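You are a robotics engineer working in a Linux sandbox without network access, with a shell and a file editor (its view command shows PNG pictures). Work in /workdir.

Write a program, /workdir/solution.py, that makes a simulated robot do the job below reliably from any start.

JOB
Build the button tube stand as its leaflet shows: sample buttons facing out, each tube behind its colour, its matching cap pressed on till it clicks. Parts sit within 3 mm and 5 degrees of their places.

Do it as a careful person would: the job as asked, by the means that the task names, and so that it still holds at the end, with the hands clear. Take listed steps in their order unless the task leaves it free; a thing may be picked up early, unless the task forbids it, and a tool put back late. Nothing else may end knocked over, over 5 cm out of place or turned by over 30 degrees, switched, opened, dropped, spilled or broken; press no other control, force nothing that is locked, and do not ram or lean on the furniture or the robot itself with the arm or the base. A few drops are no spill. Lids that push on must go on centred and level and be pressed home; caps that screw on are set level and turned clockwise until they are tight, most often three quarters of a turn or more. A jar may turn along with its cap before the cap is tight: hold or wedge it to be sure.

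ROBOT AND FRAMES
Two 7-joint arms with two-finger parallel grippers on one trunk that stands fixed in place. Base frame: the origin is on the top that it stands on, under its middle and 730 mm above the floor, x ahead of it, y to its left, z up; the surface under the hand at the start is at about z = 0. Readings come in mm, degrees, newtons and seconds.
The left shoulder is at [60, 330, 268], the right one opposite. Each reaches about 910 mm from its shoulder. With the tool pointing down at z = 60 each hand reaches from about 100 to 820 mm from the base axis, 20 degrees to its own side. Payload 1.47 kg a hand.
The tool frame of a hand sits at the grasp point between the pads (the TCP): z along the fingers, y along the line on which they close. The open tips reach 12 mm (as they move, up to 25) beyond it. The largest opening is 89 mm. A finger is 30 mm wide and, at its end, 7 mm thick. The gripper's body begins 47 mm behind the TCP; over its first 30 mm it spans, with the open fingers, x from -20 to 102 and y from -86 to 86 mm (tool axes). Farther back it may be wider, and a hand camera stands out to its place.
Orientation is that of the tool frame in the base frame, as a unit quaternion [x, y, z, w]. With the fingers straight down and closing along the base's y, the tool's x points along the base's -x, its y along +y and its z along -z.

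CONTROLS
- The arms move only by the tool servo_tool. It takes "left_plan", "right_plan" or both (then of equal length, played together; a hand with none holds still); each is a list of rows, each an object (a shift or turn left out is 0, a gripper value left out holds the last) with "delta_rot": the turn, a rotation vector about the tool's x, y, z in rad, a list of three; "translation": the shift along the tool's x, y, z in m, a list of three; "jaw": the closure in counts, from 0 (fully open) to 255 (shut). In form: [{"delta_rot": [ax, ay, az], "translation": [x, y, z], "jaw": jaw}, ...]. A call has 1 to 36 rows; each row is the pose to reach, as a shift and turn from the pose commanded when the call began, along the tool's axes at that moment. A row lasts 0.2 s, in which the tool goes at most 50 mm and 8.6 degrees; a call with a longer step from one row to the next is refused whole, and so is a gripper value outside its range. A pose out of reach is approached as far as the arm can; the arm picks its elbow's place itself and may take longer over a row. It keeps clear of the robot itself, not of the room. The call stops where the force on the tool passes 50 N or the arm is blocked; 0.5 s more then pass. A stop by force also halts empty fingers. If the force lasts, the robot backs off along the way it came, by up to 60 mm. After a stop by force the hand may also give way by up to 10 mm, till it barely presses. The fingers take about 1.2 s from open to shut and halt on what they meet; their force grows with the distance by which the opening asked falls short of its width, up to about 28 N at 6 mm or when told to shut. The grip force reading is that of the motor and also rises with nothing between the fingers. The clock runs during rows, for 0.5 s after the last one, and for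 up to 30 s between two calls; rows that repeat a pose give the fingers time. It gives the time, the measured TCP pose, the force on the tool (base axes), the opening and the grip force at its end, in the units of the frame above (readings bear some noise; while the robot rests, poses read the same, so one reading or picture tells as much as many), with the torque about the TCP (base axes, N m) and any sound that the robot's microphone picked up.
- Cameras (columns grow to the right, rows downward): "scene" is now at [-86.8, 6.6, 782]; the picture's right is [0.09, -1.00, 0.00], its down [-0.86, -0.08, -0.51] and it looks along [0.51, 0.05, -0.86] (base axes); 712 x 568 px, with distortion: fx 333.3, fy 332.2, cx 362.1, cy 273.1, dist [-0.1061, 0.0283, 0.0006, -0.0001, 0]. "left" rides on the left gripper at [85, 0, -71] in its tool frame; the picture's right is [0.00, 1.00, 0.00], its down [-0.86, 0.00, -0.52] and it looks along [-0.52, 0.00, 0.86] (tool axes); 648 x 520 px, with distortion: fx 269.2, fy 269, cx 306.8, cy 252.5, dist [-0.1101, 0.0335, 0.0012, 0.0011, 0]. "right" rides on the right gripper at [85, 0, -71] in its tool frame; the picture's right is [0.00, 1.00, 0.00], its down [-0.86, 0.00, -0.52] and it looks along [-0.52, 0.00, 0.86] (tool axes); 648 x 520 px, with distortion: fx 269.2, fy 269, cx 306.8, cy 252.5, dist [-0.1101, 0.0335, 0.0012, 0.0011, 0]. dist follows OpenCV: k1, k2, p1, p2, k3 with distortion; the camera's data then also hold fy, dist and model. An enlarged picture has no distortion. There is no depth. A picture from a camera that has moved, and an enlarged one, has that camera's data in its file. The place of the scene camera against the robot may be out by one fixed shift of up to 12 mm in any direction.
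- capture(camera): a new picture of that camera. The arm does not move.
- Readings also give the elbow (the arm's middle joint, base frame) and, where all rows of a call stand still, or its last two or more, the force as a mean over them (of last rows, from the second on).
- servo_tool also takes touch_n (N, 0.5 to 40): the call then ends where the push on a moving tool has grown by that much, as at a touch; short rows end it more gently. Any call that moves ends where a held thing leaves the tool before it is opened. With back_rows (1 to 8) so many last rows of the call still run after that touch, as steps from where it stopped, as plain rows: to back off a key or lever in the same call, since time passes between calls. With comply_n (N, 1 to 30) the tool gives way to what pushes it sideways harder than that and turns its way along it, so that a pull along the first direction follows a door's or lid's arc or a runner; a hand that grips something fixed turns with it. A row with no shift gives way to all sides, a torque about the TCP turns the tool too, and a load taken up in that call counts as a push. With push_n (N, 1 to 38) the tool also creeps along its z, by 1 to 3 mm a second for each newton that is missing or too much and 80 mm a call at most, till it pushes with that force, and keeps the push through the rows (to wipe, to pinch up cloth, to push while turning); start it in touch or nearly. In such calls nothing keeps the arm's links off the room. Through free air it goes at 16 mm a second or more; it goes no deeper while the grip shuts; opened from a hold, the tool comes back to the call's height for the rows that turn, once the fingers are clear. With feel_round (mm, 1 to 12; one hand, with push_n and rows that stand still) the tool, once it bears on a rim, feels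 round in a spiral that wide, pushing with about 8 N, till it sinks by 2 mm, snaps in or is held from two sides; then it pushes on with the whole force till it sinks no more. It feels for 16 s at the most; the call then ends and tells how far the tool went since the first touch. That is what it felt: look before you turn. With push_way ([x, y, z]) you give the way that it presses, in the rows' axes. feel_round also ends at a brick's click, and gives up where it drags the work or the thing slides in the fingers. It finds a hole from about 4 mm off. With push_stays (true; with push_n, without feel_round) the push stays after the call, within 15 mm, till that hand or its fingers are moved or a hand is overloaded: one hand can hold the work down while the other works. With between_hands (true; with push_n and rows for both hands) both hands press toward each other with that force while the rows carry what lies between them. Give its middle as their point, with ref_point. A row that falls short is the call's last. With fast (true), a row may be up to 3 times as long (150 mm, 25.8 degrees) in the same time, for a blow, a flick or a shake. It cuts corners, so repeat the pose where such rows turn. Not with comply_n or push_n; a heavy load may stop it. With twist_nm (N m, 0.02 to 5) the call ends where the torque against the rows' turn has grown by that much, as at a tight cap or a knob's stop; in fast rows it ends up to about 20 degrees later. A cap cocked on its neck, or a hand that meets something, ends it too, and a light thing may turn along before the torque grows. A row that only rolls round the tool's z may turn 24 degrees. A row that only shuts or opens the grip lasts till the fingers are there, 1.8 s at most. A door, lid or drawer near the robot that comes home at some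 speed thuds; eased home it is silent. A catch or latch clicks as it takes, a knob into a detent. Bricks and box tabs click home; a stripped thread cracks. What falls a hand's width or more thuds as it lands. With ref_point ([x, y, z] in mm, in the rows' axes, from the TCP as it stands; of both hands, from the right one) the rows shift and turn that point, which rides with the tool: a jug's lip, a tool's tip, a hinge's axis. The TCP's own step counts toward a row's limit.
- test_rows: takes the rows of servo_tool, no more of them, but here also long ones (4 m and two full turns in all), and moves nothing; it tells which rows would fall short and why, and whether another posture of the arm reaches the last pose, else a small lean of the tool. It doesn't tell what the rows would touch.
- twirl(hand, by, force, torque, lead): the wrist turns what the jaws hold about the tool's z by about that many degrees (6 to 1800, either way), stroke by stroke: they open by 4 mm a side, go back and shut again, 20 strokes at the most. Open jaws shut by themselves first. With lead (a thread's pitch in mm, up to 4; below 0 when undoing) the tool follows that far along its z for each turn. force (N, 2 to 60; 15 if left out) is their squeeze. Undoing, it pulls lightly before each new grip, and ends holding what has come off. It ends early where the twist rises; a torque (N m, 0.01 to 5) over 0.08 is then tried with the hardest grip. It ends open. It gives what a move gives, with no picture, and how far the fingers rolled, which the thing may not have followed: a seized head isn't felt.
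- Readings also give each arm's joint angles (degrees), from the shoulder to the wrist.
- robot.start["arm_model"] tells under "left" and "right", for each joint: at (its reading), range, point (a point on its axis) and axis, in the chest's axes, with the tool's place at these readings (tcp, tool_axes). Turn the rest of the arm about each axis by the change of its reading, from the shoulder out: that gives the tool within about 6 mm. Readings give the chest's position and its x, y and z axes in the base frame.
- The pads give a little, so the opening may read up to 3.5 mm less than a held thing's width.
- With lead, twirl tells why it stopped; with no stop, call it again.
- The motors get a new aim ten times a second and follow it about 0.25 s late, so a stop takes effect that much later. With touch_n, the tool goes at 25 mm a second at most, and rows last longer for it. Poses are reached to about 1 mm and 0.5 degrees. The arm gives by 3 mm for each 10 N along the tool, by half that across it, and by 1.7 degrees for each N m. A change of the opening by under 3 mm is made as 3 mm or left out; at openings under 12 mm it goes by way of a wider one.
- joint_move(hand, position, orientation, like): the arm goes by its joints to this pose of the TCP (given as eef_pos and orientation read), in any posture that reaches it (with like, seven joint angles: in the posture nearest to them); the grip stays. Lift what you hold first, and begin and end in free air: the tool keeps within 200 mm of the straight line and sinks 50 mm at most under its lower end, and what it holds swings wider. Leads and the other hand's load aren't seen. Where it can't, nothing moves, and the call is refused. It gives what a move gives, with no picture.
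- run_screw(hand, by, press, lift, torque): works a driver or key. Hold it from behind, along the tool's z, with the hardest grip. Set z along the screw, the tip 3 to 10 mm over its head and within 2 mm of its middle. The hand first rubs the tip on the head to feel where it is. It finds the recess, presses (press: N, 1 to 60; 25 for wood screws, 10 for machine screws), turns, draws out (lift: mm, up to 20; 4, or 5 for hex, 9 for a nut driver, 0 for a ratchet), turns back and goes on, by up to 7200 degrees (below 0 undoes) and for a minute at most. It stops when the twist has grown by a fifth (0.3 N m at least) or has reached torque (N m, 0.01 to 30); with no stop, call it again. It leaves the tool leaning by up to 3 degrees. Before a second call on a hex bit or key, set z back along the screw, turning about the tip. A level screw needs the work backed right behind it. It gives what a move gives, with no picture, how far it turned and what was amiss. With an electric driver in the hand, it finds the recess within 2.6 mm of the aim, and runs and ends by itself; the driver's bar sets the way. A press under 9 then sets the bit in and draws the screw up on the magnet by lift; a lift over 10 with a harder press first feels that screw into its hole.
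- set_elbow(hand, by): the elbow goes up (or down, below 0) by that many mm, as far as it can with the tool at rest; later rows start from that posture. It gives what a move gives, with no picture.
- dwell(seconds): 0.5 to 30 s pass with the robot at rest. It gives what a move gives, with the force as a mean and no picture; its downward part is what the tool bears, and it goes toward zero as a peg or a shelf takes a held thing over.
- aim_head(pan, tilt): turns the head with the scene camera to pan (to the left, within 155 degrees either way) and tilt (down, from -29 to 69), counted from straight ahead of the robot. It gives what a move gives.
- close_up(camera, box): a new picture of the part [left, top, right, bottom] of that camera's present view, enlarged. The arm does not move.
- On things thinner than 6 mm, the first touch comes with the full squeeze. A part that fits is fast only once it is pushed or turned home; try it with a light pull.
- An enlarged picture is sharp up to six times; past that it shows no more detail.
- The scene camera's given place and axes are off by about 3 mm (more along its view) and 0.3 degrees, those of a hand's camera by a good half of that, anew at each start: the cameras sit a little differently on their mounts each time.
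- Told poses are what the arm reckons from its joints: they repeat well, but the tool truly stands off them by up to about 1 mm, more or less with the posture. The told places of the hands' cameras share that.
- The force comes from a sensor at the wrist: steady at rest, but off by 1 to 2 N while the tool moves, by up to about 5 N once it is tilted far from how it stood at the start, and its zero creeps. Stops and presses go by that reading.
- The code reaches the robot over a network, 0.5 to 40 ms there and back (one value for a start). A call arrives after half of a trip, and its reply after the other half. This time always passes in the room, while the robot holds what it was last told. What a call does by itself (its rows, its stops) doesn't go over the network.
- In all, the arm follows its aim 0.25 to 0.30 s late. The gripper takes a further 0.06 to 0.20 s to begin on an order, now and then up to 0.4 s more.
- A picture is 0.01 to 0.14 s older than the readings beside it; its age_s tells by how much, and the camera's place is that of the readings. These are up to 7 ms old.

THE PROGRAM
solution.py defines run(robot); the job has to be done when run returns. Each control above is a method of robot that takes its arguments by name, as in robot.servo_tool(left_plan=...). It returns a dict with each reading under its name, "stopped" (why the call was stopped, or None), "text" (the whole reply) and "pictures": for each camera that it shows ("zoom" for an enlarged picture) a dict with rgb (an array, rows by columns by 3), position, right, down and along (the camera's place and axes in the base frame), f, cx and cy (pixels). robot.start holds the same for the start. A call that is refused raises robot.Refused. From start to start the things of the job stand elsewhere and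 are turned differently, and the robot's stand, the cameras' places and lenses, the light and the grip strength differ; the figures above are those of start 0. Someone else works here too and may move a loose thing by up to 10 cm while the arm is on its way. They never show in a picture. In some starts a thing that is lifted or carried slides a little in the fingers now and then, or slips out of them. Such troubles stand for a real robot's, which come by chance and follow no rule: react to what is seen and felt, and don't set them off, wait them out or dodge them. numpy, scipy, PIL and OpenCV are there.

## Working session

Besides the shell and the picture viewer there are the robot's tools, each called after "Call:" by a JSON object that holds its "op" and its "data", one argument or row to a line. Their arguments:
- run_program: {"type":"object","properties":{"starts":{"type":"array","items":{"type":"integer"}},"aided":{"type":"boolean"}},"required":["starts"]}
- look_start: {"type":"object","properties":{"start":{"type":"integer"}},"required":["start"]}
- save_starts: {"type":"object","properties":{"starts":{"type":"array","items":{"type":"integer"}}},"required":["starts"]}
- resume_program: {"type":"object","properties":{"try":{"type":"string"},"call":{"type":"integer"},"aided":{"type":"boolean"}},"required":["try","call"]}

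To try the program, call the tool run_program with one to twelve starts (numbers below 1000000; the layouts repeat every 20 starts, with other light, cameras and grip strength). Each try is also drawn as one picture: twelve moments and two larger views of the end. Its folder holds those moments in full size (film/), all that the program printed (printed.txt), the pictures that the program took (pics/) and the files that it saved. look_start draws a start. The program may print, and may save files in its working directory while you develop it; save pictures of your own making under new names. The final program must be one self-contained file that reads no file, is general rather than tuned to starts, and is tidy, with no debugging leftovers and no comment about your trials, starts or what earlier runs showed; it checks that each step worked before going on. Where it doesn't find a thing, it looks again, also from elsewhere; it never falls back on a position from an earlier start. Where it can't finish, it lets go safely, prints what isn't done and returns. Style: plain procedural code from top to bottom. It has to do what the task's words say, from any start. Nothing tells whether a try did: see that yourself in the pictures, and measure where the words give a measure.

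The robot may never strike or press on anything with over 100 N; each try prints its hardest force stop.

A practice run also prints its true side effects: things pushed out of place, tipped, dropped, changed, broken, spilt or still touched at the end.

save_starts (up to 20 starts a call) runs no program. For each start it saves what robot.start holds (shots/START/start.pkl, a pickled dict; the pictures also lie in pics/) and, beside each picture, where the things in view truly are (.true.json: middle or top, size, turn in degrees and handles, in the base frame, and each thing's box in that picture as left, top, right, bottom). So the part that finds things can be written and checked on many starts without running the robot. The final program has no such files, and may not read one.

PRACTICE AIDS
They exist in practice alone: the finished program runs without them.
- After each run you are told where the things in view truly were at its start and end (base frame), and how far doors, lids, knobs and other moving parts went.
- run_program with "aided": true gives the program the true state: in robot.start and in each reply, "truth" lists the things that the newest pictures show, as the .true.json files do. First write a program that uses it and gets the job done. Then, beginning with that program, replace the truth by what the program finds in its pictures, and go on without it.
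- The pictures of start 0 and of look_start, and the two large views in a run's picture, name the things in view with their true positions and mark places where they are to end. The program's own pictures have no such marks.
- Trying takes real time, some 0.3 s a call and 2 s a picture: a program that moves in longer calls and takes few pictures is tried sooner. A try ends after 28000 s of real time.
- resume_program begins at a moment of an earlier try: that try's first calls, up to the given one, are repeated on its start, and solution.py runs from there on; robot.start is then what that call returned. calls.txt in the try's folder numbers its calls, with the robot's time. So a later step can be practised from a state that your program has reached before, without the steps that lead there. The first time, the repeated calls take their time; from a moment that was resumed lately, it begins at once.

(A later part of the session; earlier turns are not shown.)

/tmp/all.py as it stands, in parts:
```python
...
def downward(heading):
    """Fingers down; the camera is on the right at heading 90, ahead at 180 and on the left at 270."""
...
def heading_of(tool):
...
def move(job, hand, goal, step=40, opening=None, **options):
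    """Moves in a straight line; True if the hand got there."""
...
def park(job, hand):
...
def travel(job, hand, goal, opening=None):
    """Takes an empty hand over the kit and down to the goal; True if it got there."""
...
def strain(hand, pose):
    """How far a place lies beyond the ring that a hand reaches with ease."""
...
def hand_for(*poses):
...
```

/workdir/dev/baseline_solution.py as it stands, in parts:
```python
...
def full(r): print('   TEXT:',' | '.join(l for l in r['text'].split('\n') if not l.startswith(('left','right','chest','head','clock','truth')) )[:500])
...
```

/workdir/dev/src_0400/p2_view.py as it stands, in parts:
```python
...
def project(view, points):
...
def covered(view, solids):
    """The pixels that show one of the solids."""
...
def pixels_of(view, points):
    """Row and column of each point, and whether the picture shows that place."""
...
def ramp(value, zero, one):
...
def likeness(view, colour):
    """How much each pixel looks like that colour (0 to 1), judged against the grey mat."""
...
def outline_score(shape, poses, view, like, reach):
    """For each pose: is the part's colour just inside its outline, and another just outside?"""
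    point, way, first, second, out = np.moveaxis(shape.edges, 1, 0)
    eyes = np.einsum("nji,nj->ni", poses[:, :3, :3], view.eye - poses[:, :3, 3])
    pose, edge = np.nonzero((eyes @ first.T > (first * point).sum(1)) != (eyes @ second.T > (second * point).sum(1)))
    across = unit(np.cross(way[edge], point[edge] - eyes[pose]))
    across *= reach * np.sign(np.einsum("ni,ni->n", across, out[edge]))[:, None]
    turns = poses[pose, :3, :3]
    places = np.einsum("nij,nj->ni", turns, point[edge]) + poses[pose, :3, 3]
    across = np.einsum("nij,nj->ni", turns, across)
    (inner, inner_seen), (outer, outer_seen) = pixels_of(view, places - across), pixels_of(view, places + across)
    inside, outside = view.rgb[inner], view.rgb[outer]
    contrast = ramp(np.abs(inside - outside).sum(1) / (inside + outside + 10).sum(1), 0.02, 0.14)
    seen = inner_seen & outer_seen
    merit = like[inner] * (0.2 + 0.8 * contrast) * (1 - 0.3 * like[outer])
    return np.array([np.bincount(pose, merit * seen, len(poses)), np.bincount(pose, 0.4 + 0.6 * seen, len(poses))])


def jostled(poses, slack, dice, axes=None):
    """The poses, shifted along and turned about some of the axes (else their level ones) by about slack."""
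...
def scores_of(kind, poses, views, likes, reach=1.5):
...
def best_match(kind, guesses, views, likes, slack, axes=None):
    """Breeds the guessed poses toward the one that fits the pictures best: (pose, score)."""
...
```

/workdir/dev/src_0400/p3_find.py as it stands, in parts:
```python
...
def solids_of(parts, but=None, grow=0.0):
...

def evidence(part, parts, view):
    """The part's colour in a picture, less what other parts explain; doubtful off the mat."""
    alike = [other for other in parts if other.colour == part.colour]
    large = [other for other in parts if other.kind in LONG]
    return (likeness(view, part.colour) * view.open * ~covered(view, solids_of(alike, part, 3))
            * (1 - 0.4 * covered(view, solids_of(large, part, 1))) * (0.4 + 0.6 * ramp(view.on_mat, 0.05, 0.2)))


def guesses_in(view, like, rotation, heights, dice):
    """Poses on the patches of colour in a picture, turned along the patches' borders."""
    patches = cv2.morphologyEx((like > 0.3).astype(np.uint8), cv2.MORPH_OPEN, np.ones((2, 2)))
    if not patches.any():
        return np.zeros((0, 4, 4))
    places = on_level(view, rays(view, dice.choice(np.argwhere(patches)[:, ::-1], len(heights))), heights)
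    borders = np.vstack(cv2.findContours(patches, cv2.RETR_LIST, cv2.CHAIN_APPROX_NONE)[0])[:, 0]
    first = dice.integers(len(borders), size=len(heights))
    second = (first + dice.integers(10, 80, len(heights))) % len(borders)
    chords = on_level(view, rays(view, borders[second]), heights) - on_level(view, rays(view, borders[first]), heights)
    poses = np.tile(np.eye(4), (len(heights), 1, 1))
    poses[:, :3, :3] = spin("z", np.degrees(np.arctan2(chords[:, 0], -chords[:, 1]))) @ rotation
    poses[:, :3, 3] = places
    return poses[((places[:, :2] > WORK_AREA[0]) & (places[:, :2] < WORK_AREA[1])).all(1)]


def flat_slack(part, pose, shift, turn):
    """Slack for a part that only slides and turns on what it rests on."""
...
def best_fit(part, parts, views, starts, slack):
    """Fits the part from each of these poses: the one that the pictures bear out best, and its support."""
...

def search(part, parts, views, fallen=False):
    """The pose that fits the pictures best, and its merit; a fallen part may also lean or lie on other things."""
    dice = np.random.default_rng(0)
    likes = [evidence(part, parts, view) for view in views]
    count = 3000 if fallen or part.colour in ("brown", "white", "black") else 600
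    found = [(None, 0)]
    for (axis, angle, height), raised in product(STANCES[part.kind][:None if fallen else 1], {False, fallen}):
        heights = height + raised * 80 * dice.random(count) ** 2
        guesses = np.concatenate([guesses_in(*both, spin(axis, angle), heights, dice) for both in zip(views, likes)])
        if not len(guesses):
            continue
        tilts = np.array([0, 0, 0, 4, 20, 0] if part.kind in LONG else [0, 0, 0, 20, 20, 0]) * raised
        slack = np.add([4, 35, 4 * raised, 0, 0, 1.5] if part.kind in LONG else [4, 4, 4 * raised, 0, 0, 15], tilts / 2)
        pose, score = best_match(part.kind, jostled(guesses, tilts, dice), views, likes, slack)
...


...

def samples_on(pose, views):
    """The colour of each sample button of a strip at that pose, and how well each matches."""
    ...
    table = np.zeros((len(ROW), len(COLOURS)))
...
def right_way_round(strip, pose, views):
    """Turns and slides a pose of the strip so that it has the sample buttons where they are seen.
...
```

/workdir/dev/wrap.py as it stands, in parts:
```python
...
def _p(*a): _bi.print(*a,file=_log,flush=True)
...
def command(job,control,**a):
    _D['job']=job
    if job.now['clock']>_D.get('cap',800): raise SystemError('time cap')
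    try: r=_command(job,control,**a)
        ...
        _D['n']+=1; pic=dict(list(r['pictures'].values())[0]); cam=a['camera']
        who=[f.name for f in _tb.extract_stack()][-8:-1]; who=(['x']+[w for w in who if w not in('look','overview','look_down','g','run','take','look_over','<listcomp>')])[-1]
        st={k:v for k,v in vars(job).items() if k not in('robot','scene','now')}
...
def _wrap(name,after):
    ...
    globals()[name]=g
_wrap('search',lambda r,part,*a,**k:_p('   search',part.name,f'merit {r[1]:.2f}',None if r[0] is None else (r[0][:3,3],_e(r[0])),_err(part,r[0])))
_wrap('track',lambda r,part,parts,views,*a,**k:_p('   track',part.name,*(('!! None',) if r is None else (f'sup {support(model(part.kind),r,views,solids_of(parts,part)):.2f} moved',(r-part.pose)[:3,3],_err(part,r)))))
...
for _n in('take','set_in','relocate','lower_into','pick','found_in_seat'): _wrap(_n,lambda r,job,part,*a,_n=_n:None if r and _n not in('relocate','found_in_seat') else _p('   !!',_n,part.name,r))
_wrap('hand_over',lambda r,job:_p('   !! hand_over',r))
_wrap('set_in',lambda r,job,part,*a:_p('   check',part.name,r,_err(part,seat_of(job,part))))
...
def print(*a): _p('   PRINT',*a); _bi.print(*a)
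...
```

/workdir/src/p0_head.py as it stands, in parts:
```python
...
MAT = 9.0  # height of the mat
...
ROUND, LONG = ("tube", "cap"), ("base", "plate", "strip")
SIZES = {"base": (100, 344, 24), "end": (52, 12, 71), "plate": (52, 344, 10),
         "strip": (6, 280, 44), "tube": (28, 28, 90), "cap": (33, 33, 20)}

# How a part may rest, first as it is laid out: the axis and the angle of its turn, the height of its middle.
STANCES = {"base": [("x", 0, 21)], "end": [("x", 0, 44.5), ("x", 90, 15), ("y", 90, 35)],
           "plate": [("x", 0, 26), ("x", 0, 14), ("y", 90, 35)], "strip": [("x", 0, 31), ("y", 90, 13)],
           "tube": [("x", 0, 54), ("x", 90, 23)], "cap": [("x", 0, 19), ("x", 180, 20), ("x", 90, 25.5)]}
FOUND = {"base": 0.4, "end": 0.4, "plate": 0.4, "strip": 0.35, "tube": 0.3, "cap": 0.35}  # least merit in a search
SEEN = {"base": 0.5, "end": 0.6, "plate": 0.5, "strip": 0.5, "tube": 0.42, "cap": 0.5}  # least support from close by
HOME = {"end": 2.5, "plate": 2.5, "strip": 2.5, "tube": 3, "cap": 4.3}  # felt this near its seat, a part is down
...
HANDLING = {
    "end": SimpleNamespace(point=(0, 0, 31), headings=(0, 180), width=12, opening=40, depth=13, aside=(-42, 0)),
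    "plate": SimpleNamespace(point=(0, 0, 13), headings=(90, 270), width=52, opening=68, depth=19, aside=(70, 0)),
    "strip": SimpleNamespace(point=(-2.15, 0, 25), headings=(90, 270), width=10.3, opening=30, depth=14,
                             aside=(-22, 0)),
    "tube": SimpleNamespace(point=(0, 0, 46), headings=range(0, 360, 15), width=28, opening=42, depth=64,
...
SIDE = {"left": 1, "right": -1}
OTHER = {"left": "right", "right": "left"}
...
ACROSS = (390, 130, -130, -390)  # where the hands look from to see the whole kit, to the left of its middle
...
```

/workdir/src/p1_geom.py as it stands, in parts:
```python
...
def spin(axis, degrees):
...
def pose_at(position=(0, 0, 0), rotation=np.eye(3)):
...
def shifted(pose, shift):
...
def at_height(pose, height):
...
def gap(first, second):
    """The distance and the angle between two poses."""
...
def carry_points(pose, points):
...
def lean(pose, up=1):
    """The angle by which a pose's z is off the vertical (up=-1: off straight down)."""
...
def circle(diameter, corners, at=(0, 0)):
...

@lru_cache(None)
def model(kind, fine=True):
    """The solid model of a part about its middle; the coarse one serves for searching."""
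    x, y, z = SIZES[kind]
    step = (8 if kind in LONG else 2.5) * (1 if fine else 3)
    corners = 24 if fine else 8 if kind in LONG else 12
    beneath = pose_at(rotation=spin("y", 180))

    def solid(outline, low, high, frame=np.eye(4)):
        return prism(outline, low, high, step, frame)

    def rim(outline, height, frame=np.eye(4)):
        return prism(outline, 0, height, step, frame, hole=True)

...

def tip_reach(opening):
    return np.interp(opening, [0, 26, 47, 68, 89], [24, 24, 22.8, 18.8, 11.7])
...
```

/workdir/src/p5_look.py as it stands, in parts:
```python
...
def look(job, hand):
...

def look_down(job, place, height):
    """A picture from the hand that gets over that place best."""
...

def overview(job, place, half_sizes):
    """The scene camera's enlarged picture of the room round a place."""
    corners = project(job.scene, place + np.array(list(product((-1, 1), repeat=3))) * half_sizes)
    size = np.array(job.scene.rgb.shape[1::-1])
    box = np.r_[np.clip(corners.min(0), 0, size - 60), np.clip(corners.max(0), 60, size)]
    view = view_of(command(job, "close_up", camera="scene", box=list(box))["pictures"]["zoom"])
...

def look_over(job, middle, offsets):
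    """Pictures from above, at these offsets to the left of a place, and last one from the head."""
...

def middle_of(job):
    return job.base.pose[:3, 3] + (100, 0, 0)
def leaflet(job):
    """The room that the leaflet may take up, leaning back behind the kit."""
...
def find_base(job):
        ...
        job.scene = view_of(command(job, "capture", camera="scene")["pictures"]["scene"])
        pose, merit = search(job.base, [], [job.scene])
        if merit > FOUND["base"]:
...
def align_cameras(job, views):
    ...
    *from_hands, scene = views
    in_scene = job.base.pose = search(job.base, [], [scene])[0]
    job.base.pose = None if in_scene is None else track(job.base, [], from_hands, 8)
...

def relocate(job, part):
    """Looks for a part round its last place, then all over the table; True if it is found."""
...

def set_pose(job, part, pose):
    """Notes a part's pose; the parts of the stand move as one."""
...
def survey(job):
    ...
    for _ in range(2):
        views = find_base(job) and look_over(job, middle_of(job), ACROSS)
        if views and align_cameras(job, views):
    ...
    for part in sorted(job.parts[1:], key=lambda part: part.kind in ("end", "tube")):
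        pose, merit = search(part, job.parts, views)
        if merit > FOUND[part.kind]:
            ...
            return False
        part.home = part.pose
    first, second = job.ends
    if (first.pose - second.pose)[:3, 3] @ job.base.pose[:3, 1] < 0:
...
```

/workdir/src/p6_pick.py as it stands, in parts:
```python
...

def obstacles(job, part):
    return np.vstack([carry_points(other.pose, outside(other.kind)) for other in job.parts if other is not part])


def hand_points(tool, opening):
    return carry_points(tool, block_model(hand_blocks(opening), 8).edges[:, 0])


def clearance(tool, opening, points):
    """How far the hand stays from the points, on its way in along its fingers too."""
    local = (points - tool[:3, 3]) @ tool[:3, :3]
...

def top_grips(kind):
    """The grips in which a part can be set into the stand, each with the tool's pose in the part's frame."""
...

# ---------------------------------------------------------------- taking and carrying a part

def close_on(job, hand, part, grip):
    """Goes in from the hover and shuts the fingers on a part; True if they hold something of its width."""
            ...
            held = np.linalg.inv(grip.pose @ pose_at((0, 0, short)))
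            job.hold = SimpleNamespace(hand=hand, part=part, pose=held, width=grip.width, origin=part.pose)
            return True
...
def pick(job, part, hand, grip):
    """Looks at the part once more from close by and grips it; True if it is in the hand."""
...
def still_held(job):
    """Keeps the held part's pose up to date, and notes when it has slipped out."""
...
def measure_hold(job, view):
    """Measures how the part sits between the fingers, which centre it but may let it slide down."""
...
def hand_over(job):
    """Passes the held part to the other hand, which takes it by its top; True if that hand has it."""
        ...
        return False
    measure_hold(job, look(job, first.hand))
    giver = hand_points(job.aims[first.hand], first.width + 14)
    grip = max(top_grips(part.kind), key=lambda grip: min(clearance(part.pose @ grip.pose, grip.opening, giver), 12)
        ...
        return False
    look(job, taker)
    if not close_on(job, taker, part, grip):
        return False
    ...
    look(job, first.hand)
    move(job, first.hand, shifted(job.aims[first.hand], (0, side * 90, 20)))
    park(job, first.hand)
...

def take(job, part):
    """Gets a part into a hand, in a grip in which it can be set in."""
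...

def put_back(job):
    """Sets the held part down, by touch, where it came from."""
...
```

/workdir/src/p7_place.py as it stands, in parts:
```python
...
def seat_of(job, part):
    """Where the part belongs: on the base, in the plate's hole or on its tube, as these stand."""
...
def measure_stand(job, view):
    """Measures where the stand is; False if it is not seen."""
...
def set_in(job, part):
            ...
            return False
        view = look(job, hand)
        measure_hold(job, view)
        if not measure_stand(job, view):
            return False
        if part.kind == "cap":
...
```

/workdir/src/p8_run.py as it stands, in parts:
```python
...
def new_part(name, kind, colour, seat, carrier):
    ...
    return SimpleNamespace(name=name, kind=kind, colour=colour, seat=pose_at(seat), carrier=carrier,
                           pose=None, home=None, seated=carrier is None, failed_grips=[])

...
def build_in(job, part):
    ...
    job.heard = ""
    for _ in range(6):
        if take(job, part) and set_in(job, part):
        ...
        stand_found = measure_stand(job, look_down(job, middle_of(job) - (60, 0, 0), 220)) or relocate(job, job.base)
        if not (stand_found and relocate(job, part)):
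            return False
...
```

View /workdir/v.png

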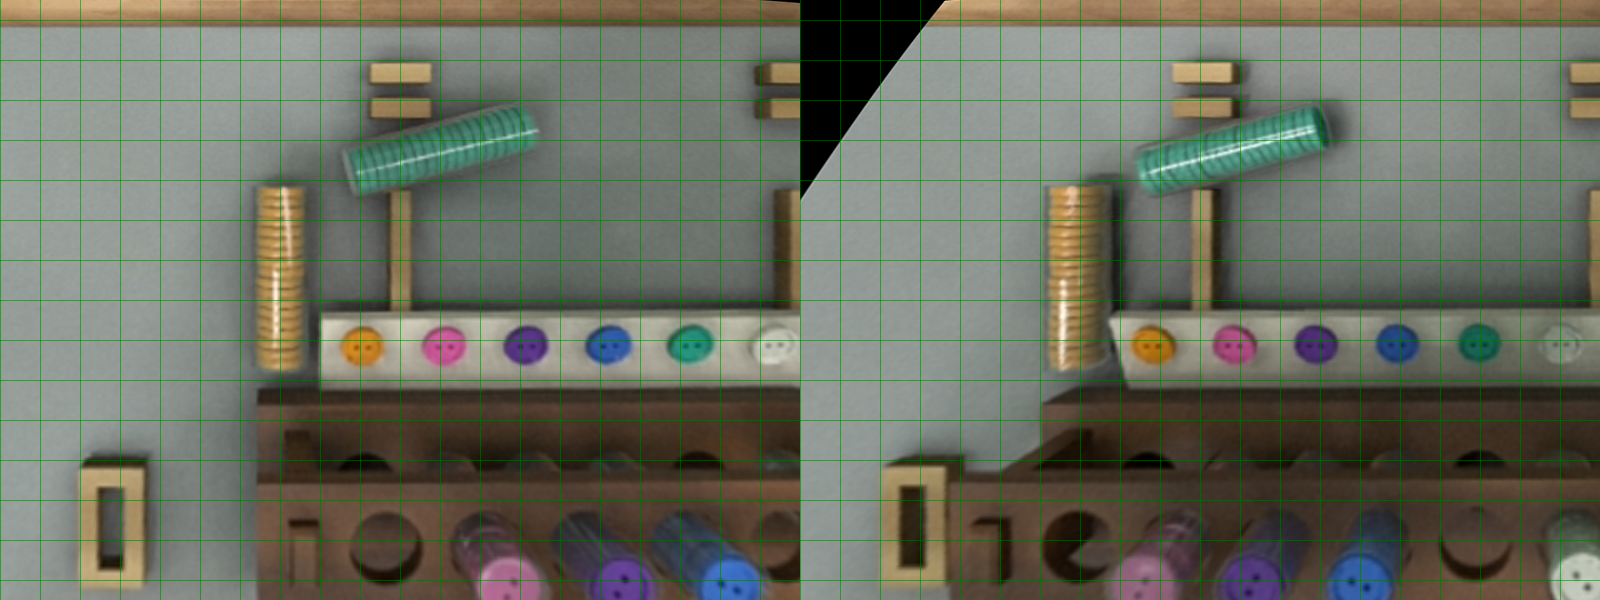

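```bash
cd /workdir && cp -r src dev/src_0520 && python - <<'E'
import re
def sub(f,a,b,n=1):
    s=open('src/'+f).read(); assert s.count(a)>=1,(f,a); open('src/'+f,'w').write(s.replace(a,b) if n==0 else s.replace(a,b,n))
def between(f,a,b,new):
    s=open('src/'+f).read(); i=s.index(a); k=s.index(b,i) if b else len(s); open('src/'+f,'w').write(s[:i]+new+s[k:])

sub('p0_head.py','''         "strip": (6, 280, 44), "tube": (28, 28, 90), "cap": (33, 33, 20)}
''','''         "strip": (6, 280, 44), "tube": (28, 28, 90), "cap": (33, 33, 20)}
RESTS = {"end": ((60, 32, 12), [0]), "plate": ((70, 10, 12), [-100, 100]),  # the blocks that hold a part at first:
         "strip": ((28, 30, 12), [-100, 100])}  # their size and their y
''')
between('p1_geom.py','@lru_cache(None)\ndef outside','def tip_reach','''@lru_cache(None)
def outside(size, is_round=False):
    """Points all over a block or an upright cylinder."""
    x, y, z = (np.linspace(-length / 2, length / 2, int(length / 12) + 2) for length in size)
    ground = circle(size[0], 16) if is_round else list(product(x, y))
    return np.array([(*place, height) for place in ground for height in z])


def body(kind):
    return outside(SIZES[kind], kind in ROUND)


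''')
for f in ('p6_pick.py',):
    s=open('src/'+f).read(); s=re.sub(r'outside\((\w+\.kind|kind)\)',r'body(\1)',s); open('src/'+f,'w').write(s)

# unknown pixels
sub('p2_view.py','''    """For each pose: is the part's colour just inside its outline, and another just outside?"""''','''    """For each pose: is the part's colour just inside its outline, and another just outside? (like < 0: unknown)"""''')
sub('p2_view.py','''    seen = inner_seen & outer_seen
    merit = like[inner] * (0.2 + 0.8 * contrast) * (1 - 0.3 * like[outer])''','''    seen = inner_seen & outer_seen & (like[inner] >= 0)
    merit = like[inner] * (0.2 + 0.8 * contrast) * (1 - 0.3 * np.maximum(like[outer], 0))''')
between('p3_find.py','def evidence','def guesses_in','''def evidence(part, parts, view):
    """The part's colour in a picture: doubtful off the mat and on large parts, unknown on parts of that colour."""
    alike = [other for other in parts if other.colour == part.colour]
    large = [other for other in parts if other.kind in LONG]
    like = likeness(view, part.colour) * view.open * (1 - 0.4 * covered(view, solids_of(large, part, 1)))
    return np.where(covered(view, solids_of(alike, part, 3)), -1, like * (0.4 + 0.6 * ramp(view.on_mat, 0.05, 0.2)))


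''')
between('p3_find.py','def search','def samples_on','''def search(job, part, views, seeds=()):
    """The pose that fits the pictures best, and its merit; a stray part may also lie, lean or rest on other things."""
    dice = np.random.default_rng(0)
    likes = [evidence(part, job.parts, view) for view in views]
    count = 3000 if part.stray or part.colour in ("brown", "white", "black") else 600
    matches = [(seed, True) for seed in seeds]
    for (axis, angle, height), loose in product(STANCES[part.kind][:None if part.stray else 1], {False, part.stray}):
        heights = height + loose * (86 * dice.random(count) ** 2 - 6)
        guesses = np.concatenate([guesses_in(*both, spin(axis, angle), heights, dice) for both in zip(views, likes)])
        guesses = guesses[guesses[:, 0, 3] < job.back]
        tilts = np.array([0, 0, 0, 4, 20, 0] if part.kind in LONG else [0, 0, 0, 20, 20, 0]) * loose
        slack = np.add([4, 35, 4 * loose, 0, 0, 1.5] if part.kind in LONG else [4, 4, 4 * loose, 0, 0, 15], tilts / 2)
        if len(guesses):
            matches.append((best_match(part.kind, jostled(guesses, tilts, dice), views, likes, slack)[0], loose))
    found = [(None, 0)]
    for pose, loose in matches:
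        start = right_way_round(part, pose, views) if part.kind == "strip" else pose
        pose, share = best_fit(part, job.parts, views, [start], np.full(6, 3) if loose else flat_slack(part, pose, 3, 2))
        score = scores_of(part.kind, np.array([pose, start]), views, likes).max()
        if pose[0, 3] < job.back and carry_points(pose, body(part.kind))[:, 2].min() > -3:
            found.append((pose, np.sqrt(score * share) * (0.95 if loose else 1)))
    return max(found, key=lambda entry: entry[1])


def track(part, parts, views, shift=2.0):
    """The pose of a part near where it is thought to be, or None if it is not seen there."""
    likes = [likeness(view, part.colour) for view in views]
    turn = 0.4 if part.kind in LONG else 3
    match, score = best_match(part.kind, part.pose[None], views, likes, flat_slack(part, part.pose, shift, turn))
    starts = [match, part.pose]
    if part.kind not in LONG:
        starts += [shifted(part.pose, (x, y, 0)) for x, y in circle(5, 4)]
    pose, share = best_fit(part, parts, views, starts, flat_slack(part, match, 3, 2) + 0.5 * part.stray)
    return pose if score > 0.08 and share > SEEN[part.kind] else None


''')
sub('p5_look.py','pose, merit = search(job.base, [], [job.scene])','pose, merit = search(job, job.base, [job.scene])')
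sub('p5_look.py','search(job.base, [], [scene])[0]','search(job, job.base, [scene])[0]')
sub('p5_look.py','pose, merit = search(part, job.parts, views)','pose, merit = search(job, part, views)')
between('p5_look.py','def look_down','def overview','''def look_down(job, place, height, heading=180, hand=None):
    """A picture from a hand over that place."""
    tool = pose_at((np.clip(place[0], 230, 500), place[1], height), downward(heading))
    hand = hand or hand_for(tool)
    travel(job, hand, tool, 88)
    return look(job, hand)


''')
between('p5_look.py','def look_over','def middle_of','''def look_over(job, middle):
    """Pictures of the whole kit from above, and last one from the head."""
    views = [look_down(job, middle + (0, y, 0), 260) for y in ACROSS]
    return views + [overview(job, (*middle[:2], 40), (180, max(ACROSS) + 100, 50))]


def look_round(job, place):
    """Pictures of a place from its four sides."""
    hand = hand_for(pose_at(place))
    views = [look_down(job, place + downward(heading) @ (35, 0, 0), 220, heading, hand)
             for heading in (90, 180, 270)[::SIDE[hand]]]
    return views + [overview(job, (*place[:2], 40), (150, 200, 50))]


''')
sub('p5_look.py','''    """The scene camera's enlarged picture of the room round a place."""
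    corners = project(job.scene, place +''','''    """The scene camera's enlarged picture of the room round a place."""
    for hand in SIDE:
        park(job, hand)
    corners = project(job.scene, place +''')
sub('p5_look.py','look_over(job, middle_of(job), ACROSS)','look_over(job, middle_of(job))')
between('p5_look.py','def relocate','def set_pose','''def relocate(job, part, seeds=()):
    """Looks for a part round its last place, then all over the table, and again where it shows; True if found."""
    part.stray = not part.seated
    place = None if part.pose is None else part.pose[:3, 3]
    for attempt in range(5):
        views = look_over(job, middle_of(job) - (20 * attempt, 0, 0)) if place is None else look_round(job, place)
        for view in views:
            view.open &= ~covered(view, leaflet(job).solids)
        pose, merit = search(job, part, views, seeds)
        if merit > FOUND[part.kind] and place is not None and np.linalg.norm((pose[:3, 3] - place)[:2]) < 70:
            set_pose(job, part, pose)
            return True
        place = pose[:3, 3] if merit > FOUND[part.kind] * (0.6 if place is None else 1) else None
    print("I can't find the", part.name)
    return False


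''')
sub('p5_look.py','        part.home = part.pose\n','        part.home = part.pose\n')
between('p6_pick.py','def obstacles','def hand_points','''def obstacles(job, part):
    """Points on all other parts and on the blocks that the parts came on."""
    points = [carry_points(other.pose, body(other.kind)) for other in job.parts if other is not part]
    for other in job.parts:
        size, places = RESTS.get(other.kind, (None, []))
        points += [carry_points(at_height(other.home, MAT + 6), outside(size) + (0, y, 0)) for y in places]
    return np.vstack(points)


''')
between('p6_pick.py','def top_grips','\n\n# ---------------------------------------------------------------- taking','''def new_grip(pose, width, opening, by_top):
    """A way to take a part, with the tool's pose in the part's frame."""
    return SimpleNamespace(pose=pose, width=width, opening=opening, by_top=by_top)


def top_grips(kind):
    """The grips in which a part can be set into the stand."""
    handling = HANDLING[kind]
    return [new_grip(pose_at(handling.point, downward(heading)), handling.width, handling.opening, True)
            for heading in handling.headings]


def side_grips(kind):
    """Grips for a part that has fallen over; fingers and camera leave its top free for the other hand."""
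    if kind in LONG:
        frames = [pose_at((0, y, 0), spin("y", angle)) for y in (-75, -100, -125) for angle in (90, -90)]
    else:
        frames = [pose_at((0, 0, z), spin("x", 90)) for z in ((-14, -24, -34) if kind == "tube" else (-14,))]
        frames += [pose_at((0, 0, -6), spin("x", 180))] * (kind == "cap")
    grips = []
    for frame, turn in product(frames, range(0, 360, 15 if kind in ROUND else 180 if kind in LONG else 90)):
        frame = pose_at(rotation=spin("z", turn)) @ frame
        width, _, thickness = np.ptp(body(kind) @ frame[:3, :3], axis=0)
        depth = tip_reach(width) + (0.5 - thickness / 2 if thickness < 40 else 8)
        grips.append(new_grip(frame @ pose_at((0, 0, depth), downward(90)), width, width + 14, False))
    return grips


def best_grip(job, part, pose, points):
    """The grip that is clearest of the points, the mat and the leaflet, for a part at that pose, or None."""
    points = points[np.linalg.norm(points - pose[:3, 3], axis=1) < 300]
    behind = np.array([(job.back + 0.58 * z, pose[1, 3] + y, z) for y in range(-150, 151, 15) for z in range(0, 261, 13)])
    floor = min(MAT, carry_points(pose, body(part.kind))[:, 2].min()) + 0.5
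    ranked = []
    for grip, over in product(top_grips(part.kind) + side_grips(part.kind), (0, 180)[:1 + (part.kind == "tube")]):
        start = pose @ pose_at(rotation=spin("x", over))
        tool = start @ grip.pose
        if lean(tool, -1) > 55:
            continue
        back = max(0, floor - hand_points(tool, grip.width)[:, 2].min()) / -tool[2, 2]
        tool = tool @ pose_at((0, 0, -back))
        merit = 10 * grip.by_top + min(clearance(tool, grip.opening, behind), 10) / 3 - lean(tool, -1) / 10 - back / 2
        merit -= np.clip(abs(heading_of(tool) - 180) - 90, 0, 32) / 4 + abs(heading_of(tool) - 90) / 100
        merit -= 6 * sum(gap(tool, other)[0] < 10 and gap(tool, other)[1] < 25 for other in part.failed_grips)
        for opening in (grip.opening, grip.width + 7) * int(back < 10):
            room = clearance(tool, opening, points)
            choice = new_grip(grip.pose @ pose_at((0, 0, -back)), grip.width, opening, grip.by_top)
            choice.start, choice.room = start, room
            choice.merit = merit + min(room, 10) - 20 * (room < 1) - 0.7 * (grip.opening - opening)
            ranked.append(choice)
    return max(ranked, key=lambda choice: choice.merit, default=None)
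''')
sub('p6_pick.py','width=grip.width, origin=part.pose)','width=grip.width, by_top=grip.by_top,\n                                       origin=part.pose)')
sub('p6_pick.py','''    look(job, taker)
    if not close_on''','''    if not close_on''')
sub('p6_pick.py','''    look(job, first.hand)
    move(job, first.hand''','''    move(job, first.hand''')
between('p6_pick.py','def take','def put_back','''def held_by_top(job):
    """A tube's top is its open end: there the holes in the last button show dark, not hazy behind glass."""
    hold = job.hold
    if hold.by_top and hold.part.kind == "tube" and hold.part.stray:
        view = look(job, hold.hand)
        measure_hold(job, view)
        spots = [(x, y, 43) for size in range(1, 13) for x, y in circle(size, 6 * size)]
        shades = view.rgb[pixels_of(view, carry_points(hold.part.pose, spots))[0]].sum(1)
        if shades.min() > 0.6 * np.median(shades):
            hold.pose, hold.by_top = hold.pose @ pose_at(rotation=spin("x", 180)), False
    return hold.by_top


def take(job, part):
    """Gets a part into a hand, in a grip in which it can be set in."""
    grip = best_grip(job, part, part.pose, obstacles(job, part))
    if grip is None:
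        return False
    part.pose, seat = grip.start, seat_of(job, part)
    hand = min(SIDE, key=lambda hand: max(strain(hand, part.pose), strain(hand if grip.by_top else OTHER[hand], seat)))
    if not pick(job, part, hand, grip):
        return False
    for _ in range(3):
        if held_by_top(job):
            return True
        if not (still_held(job) and hand_over(job)):
            break
    return False


''')
between('p7_place.py','    view = look(job, hand)\n    return (part.pose[2, 3]',None,'''    view = look(job, hand)
    return (part.pose[2, 3] - seat[2, 3] < HOME[part.kind] and measure_stand(job, view)
            and best_fit(part, job.parts, [view], [seat_of(job, part)], np.full(6, 0.6))[1] > SEEN[part.kind])
''')
sub('p8_run.py','seated=carrier is None, failed_grips=[])','seated=carrier is None, stray=False, failed_grips=[])')
sub('p8_run.py','relocate(job, part)):','relocate(job, part, [part.pose, seat_of(job, part)])):')
sub('p8_run.py','for _ in range(6):','for _ in range(8):')
E
python - <<'E'
s=open('/workdir/dev/wrap.py').read()
s=s.replace("_wrap('search',lambda r,part,*a","_wrap('search',lambda r,job,part,*a").replace("'look_over','<listcomp>'","'look_over','look_round','<listcomp>'")
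s=s.replace("_wrap('hand_over'","_wrap('best_grip',lambda r,job,part,*a:None if not part.stray or _D.get('quiet') else _p('   grip',r and (r.by_top,r.opening,round(r.room,1),round(r.merit,1))))\n_wrap('held_by_top',lambda r,job:_p('   by_top',r) if job.hold.part.stray else None)\n_wrap('hand_over'")
s=s.replace("_D.get('cap',800)","_D.get('cap',1300)")
open('/workdir/dev/wrap.py','w').write(s)
E
./mk.sh; cat dev/mock.py
```

```text
import h
from h import *
import __main__
j,_=rec(G('015_start18/006*')[0])
class R:
    class Refused(Exception): pass
    def __init__(s): s.st=dict(j.now); s.tool={k:tool_of(j,k) for k in SIDE}; s.next=None
    def rep(s):
        for k in SIDE: s.st[k+'_eef_pos']=s.tool[k][:3,3]; s.st[k+'_orientation']=Rotation.from_matrix(s.tool[k][:3,:3]).as_quat()
        s.st['stopped']=None; s.st['heard']='snap'; return dict(s.st)
    def servo_tool(s,**a):
        for k in SIDE:
            if k+'_plan' in a:
                r=a[k+'_plan'][-1]; s.tool[k]=s.tool[k]@pose_at(np.array(r.get('translation',[0,0,0]))*1000,Rotation.from_rotvec(r.get('delta_rot',[0,0,0])).as_matrix())
                jw=[r['jaw'] for r in a[k+'_plan'] if 'jaw' in r]
                if jw: s.st[k+'_gripper_width']=s.next if jw[-1]==255 else np.interp(jw[-1],[0,60,120,180,255],[88.8,68.1,46.7,26,0])
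                if V: print('  ',k[0],'servo',s.tool[k][:3,3],'hd %.0f ln %.0f'%(heading_of(s.tool[k]),lean(s.tool[k],-1)),'cam',s.tool[k][:3,0],s.st[k+'_gripper_width'])
        return s.rep()
    def joint_move(s,hand,position,orientation,like):
        s.tool[hand]=pose_at(position,Rotation.from_quat(orientation).as_matrix()); k=hand
        if V: print('  ',k[0],'JOINT',s.tool[k][:3,3],'hd %.0f ln %.0f'%(heading_of(s.tool[k]),lean(s.tool[k],-1)),'cam',s.tool[k][:3,0],np.round(like))
        return s.rep()
j.robot=R()
h.look=lambda *a:None; h.track=lambda p,*a:p.pose; h.measure_hold=lambda *a:None; h.support=lambda *a:1; h.fit=lambda s,p,*a:p
co=h.close_on
def c2(job,hand,part,grip):
    job.robot.next=grip.width
    if job.hold: print('   handover clearance %.1f'%clearance(part.pose@grip.pose,grip.opening,hand_points(job.aims[job.hold.hand],job.hold.width)),'giver cam',job.aims[job.hold.hand][:3,0],'taker cam',(part.pose@grip.pose)[:3,0])
    return co(job,hand,part,grip)
h.close_on=c2
V=len(sys.argv)>1
for i,rot,z in [(1,spin('x',90),15),(1,spin('z',130)@spin('x',90),15),(1,spin('z',-90)@spin('x',90),15),(1,spin('y',90),35),(1,spin('x',40),30),(3,np.eye(3),14),(3,spin('y',90),35),(4,spin('y',90),13),(4,spin('y',-90),13),(5,spin('x',90),23),(5,spin('z',70)@spin('x',90),23),(12,spin('x',180),20),(12,spin('x',90),25.5)][slice(*map(int,sys.argv[1:])) if V else slice(None)]:
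    p=j.parts[i]; old=p.pose; p.pose=pose_at((200,-100 if i in(3,4) else 160,z),rot); print(p.name,eul(p.pose)); t=time.time()
    a=take(j,p); print('   take',a,j.hold and (j.hold.hand,j.hold.pose[:3,3]),'%.1f s'%(time.time()-t))
    if a and i==1: put_back(j); take(j,p)
    if a: print('   set',set_in(j,p))
    p.pose=old; j.hold=None
```

```bash
cd /workdir/dev; sed -i 's/^j.robot=R()/j.robot=R()\nfor p in j.parts: p.stray=False\nh.best_fit=lambda *a:(None,1)/' mock.py; python mock.py 2>&1 | tail -50
```

```text
end piece [90.  0.  0.]
   handover clearance 12.9 giver cam [-0.   -0.71 -0.71] taker cam [ 1.  0. -0.]
   take True ('left', array([-0.,  0., 31.])) 0.0 s
   set True
end piece [ 90.   0. 130.]
   handover clearance 12.9 giver cam [-0.   -0.71 -0.71] taker cam [ 1.  0. -0.]
   take True ('left', array([-0.,  0., 31.])) 0.0 s
   set True
end piece [ 90.   0. -90.]
   handover clearance 12.9 giver cam [-0.   -0.71 -0.71] taker cam [ 1.  0. -0.]
   take True ('left', array([-0.,  0., 31.])) 0.0 s
   set True
end piece [-0. 90.  0.]
   handover clearance 6.8 giver cam [-0.   -0.71 -0.71] taker cam [ 0.   -0.71  0.71]
   take True ('left', array([-0.,  0., 31.])) 0.0 s
   set True
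end piece [40.  0.  0.]
   take True ('right', array([ 0., -0., 31.])) 0.0 s
   set True
holed plate [0. 0. 0.]
   take True ('left', array([-0.  , -0.  , 17.35])) 0.0 s
   set True
holed plate [-0. 90.  0.]
   handover clearance 8.9 giver cam [-1.  0.  0.] taker cam [ 1. -0. -0.]
   take True ('right', array([ 0.,  0., 13.])) 0.1 s
   set True
sample strip [-0. 90.  0.]
   handover clearance 12.3 giver cam [-1.  0.  0.] taker cam [ 1. -0. -0.]
   take True ('right', array([ 0.  ,  2.15, 25.  ])) 0.1 s
   set True
sample strip [  0. -90.   0.]
   handover clearance 15.8 giver cam [ 1. -0.  0.] taker cam [ 1. -0. -0.]
   take True ('right', array([-0.  , -2.15, 25.  ])) 0.1 s
   set True
blue tube [90.  0.  0.]
   handover clearance 38.9 giver cam [-0.   -0.71 -0.71] taker cam [ 0.97 -0.18  0.18]
   take True ('left', array([-0.,  0., 46.])) 0.3 s
   set True
blue tube [90.  0. 70.]
   handover clearance 21.6 giver cam [-0.   -0.71 -0.71] taker cam [ 0.97 -0.18  0.18]
   take True ('left', array([-0., -0., 46.])) 0.3 s
   set True
blue cap [180.   0.   0.]
   handover clearance 1.4 giver cam [ 1. -0. -0.] taker cam [0. 0. 1.]
   take True ('left', array([-0. , -0. , 16.5])) 0.2 s
   set True
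blue cap [90.  0.  0.]
   handover clearance 1.4 giver cam [-0.   -0.71 -0.71] taker cam [1. 0. 0.]
   take True ('left', array([-0. ,  0. , 16.5])) 0.1 s
   set True
```

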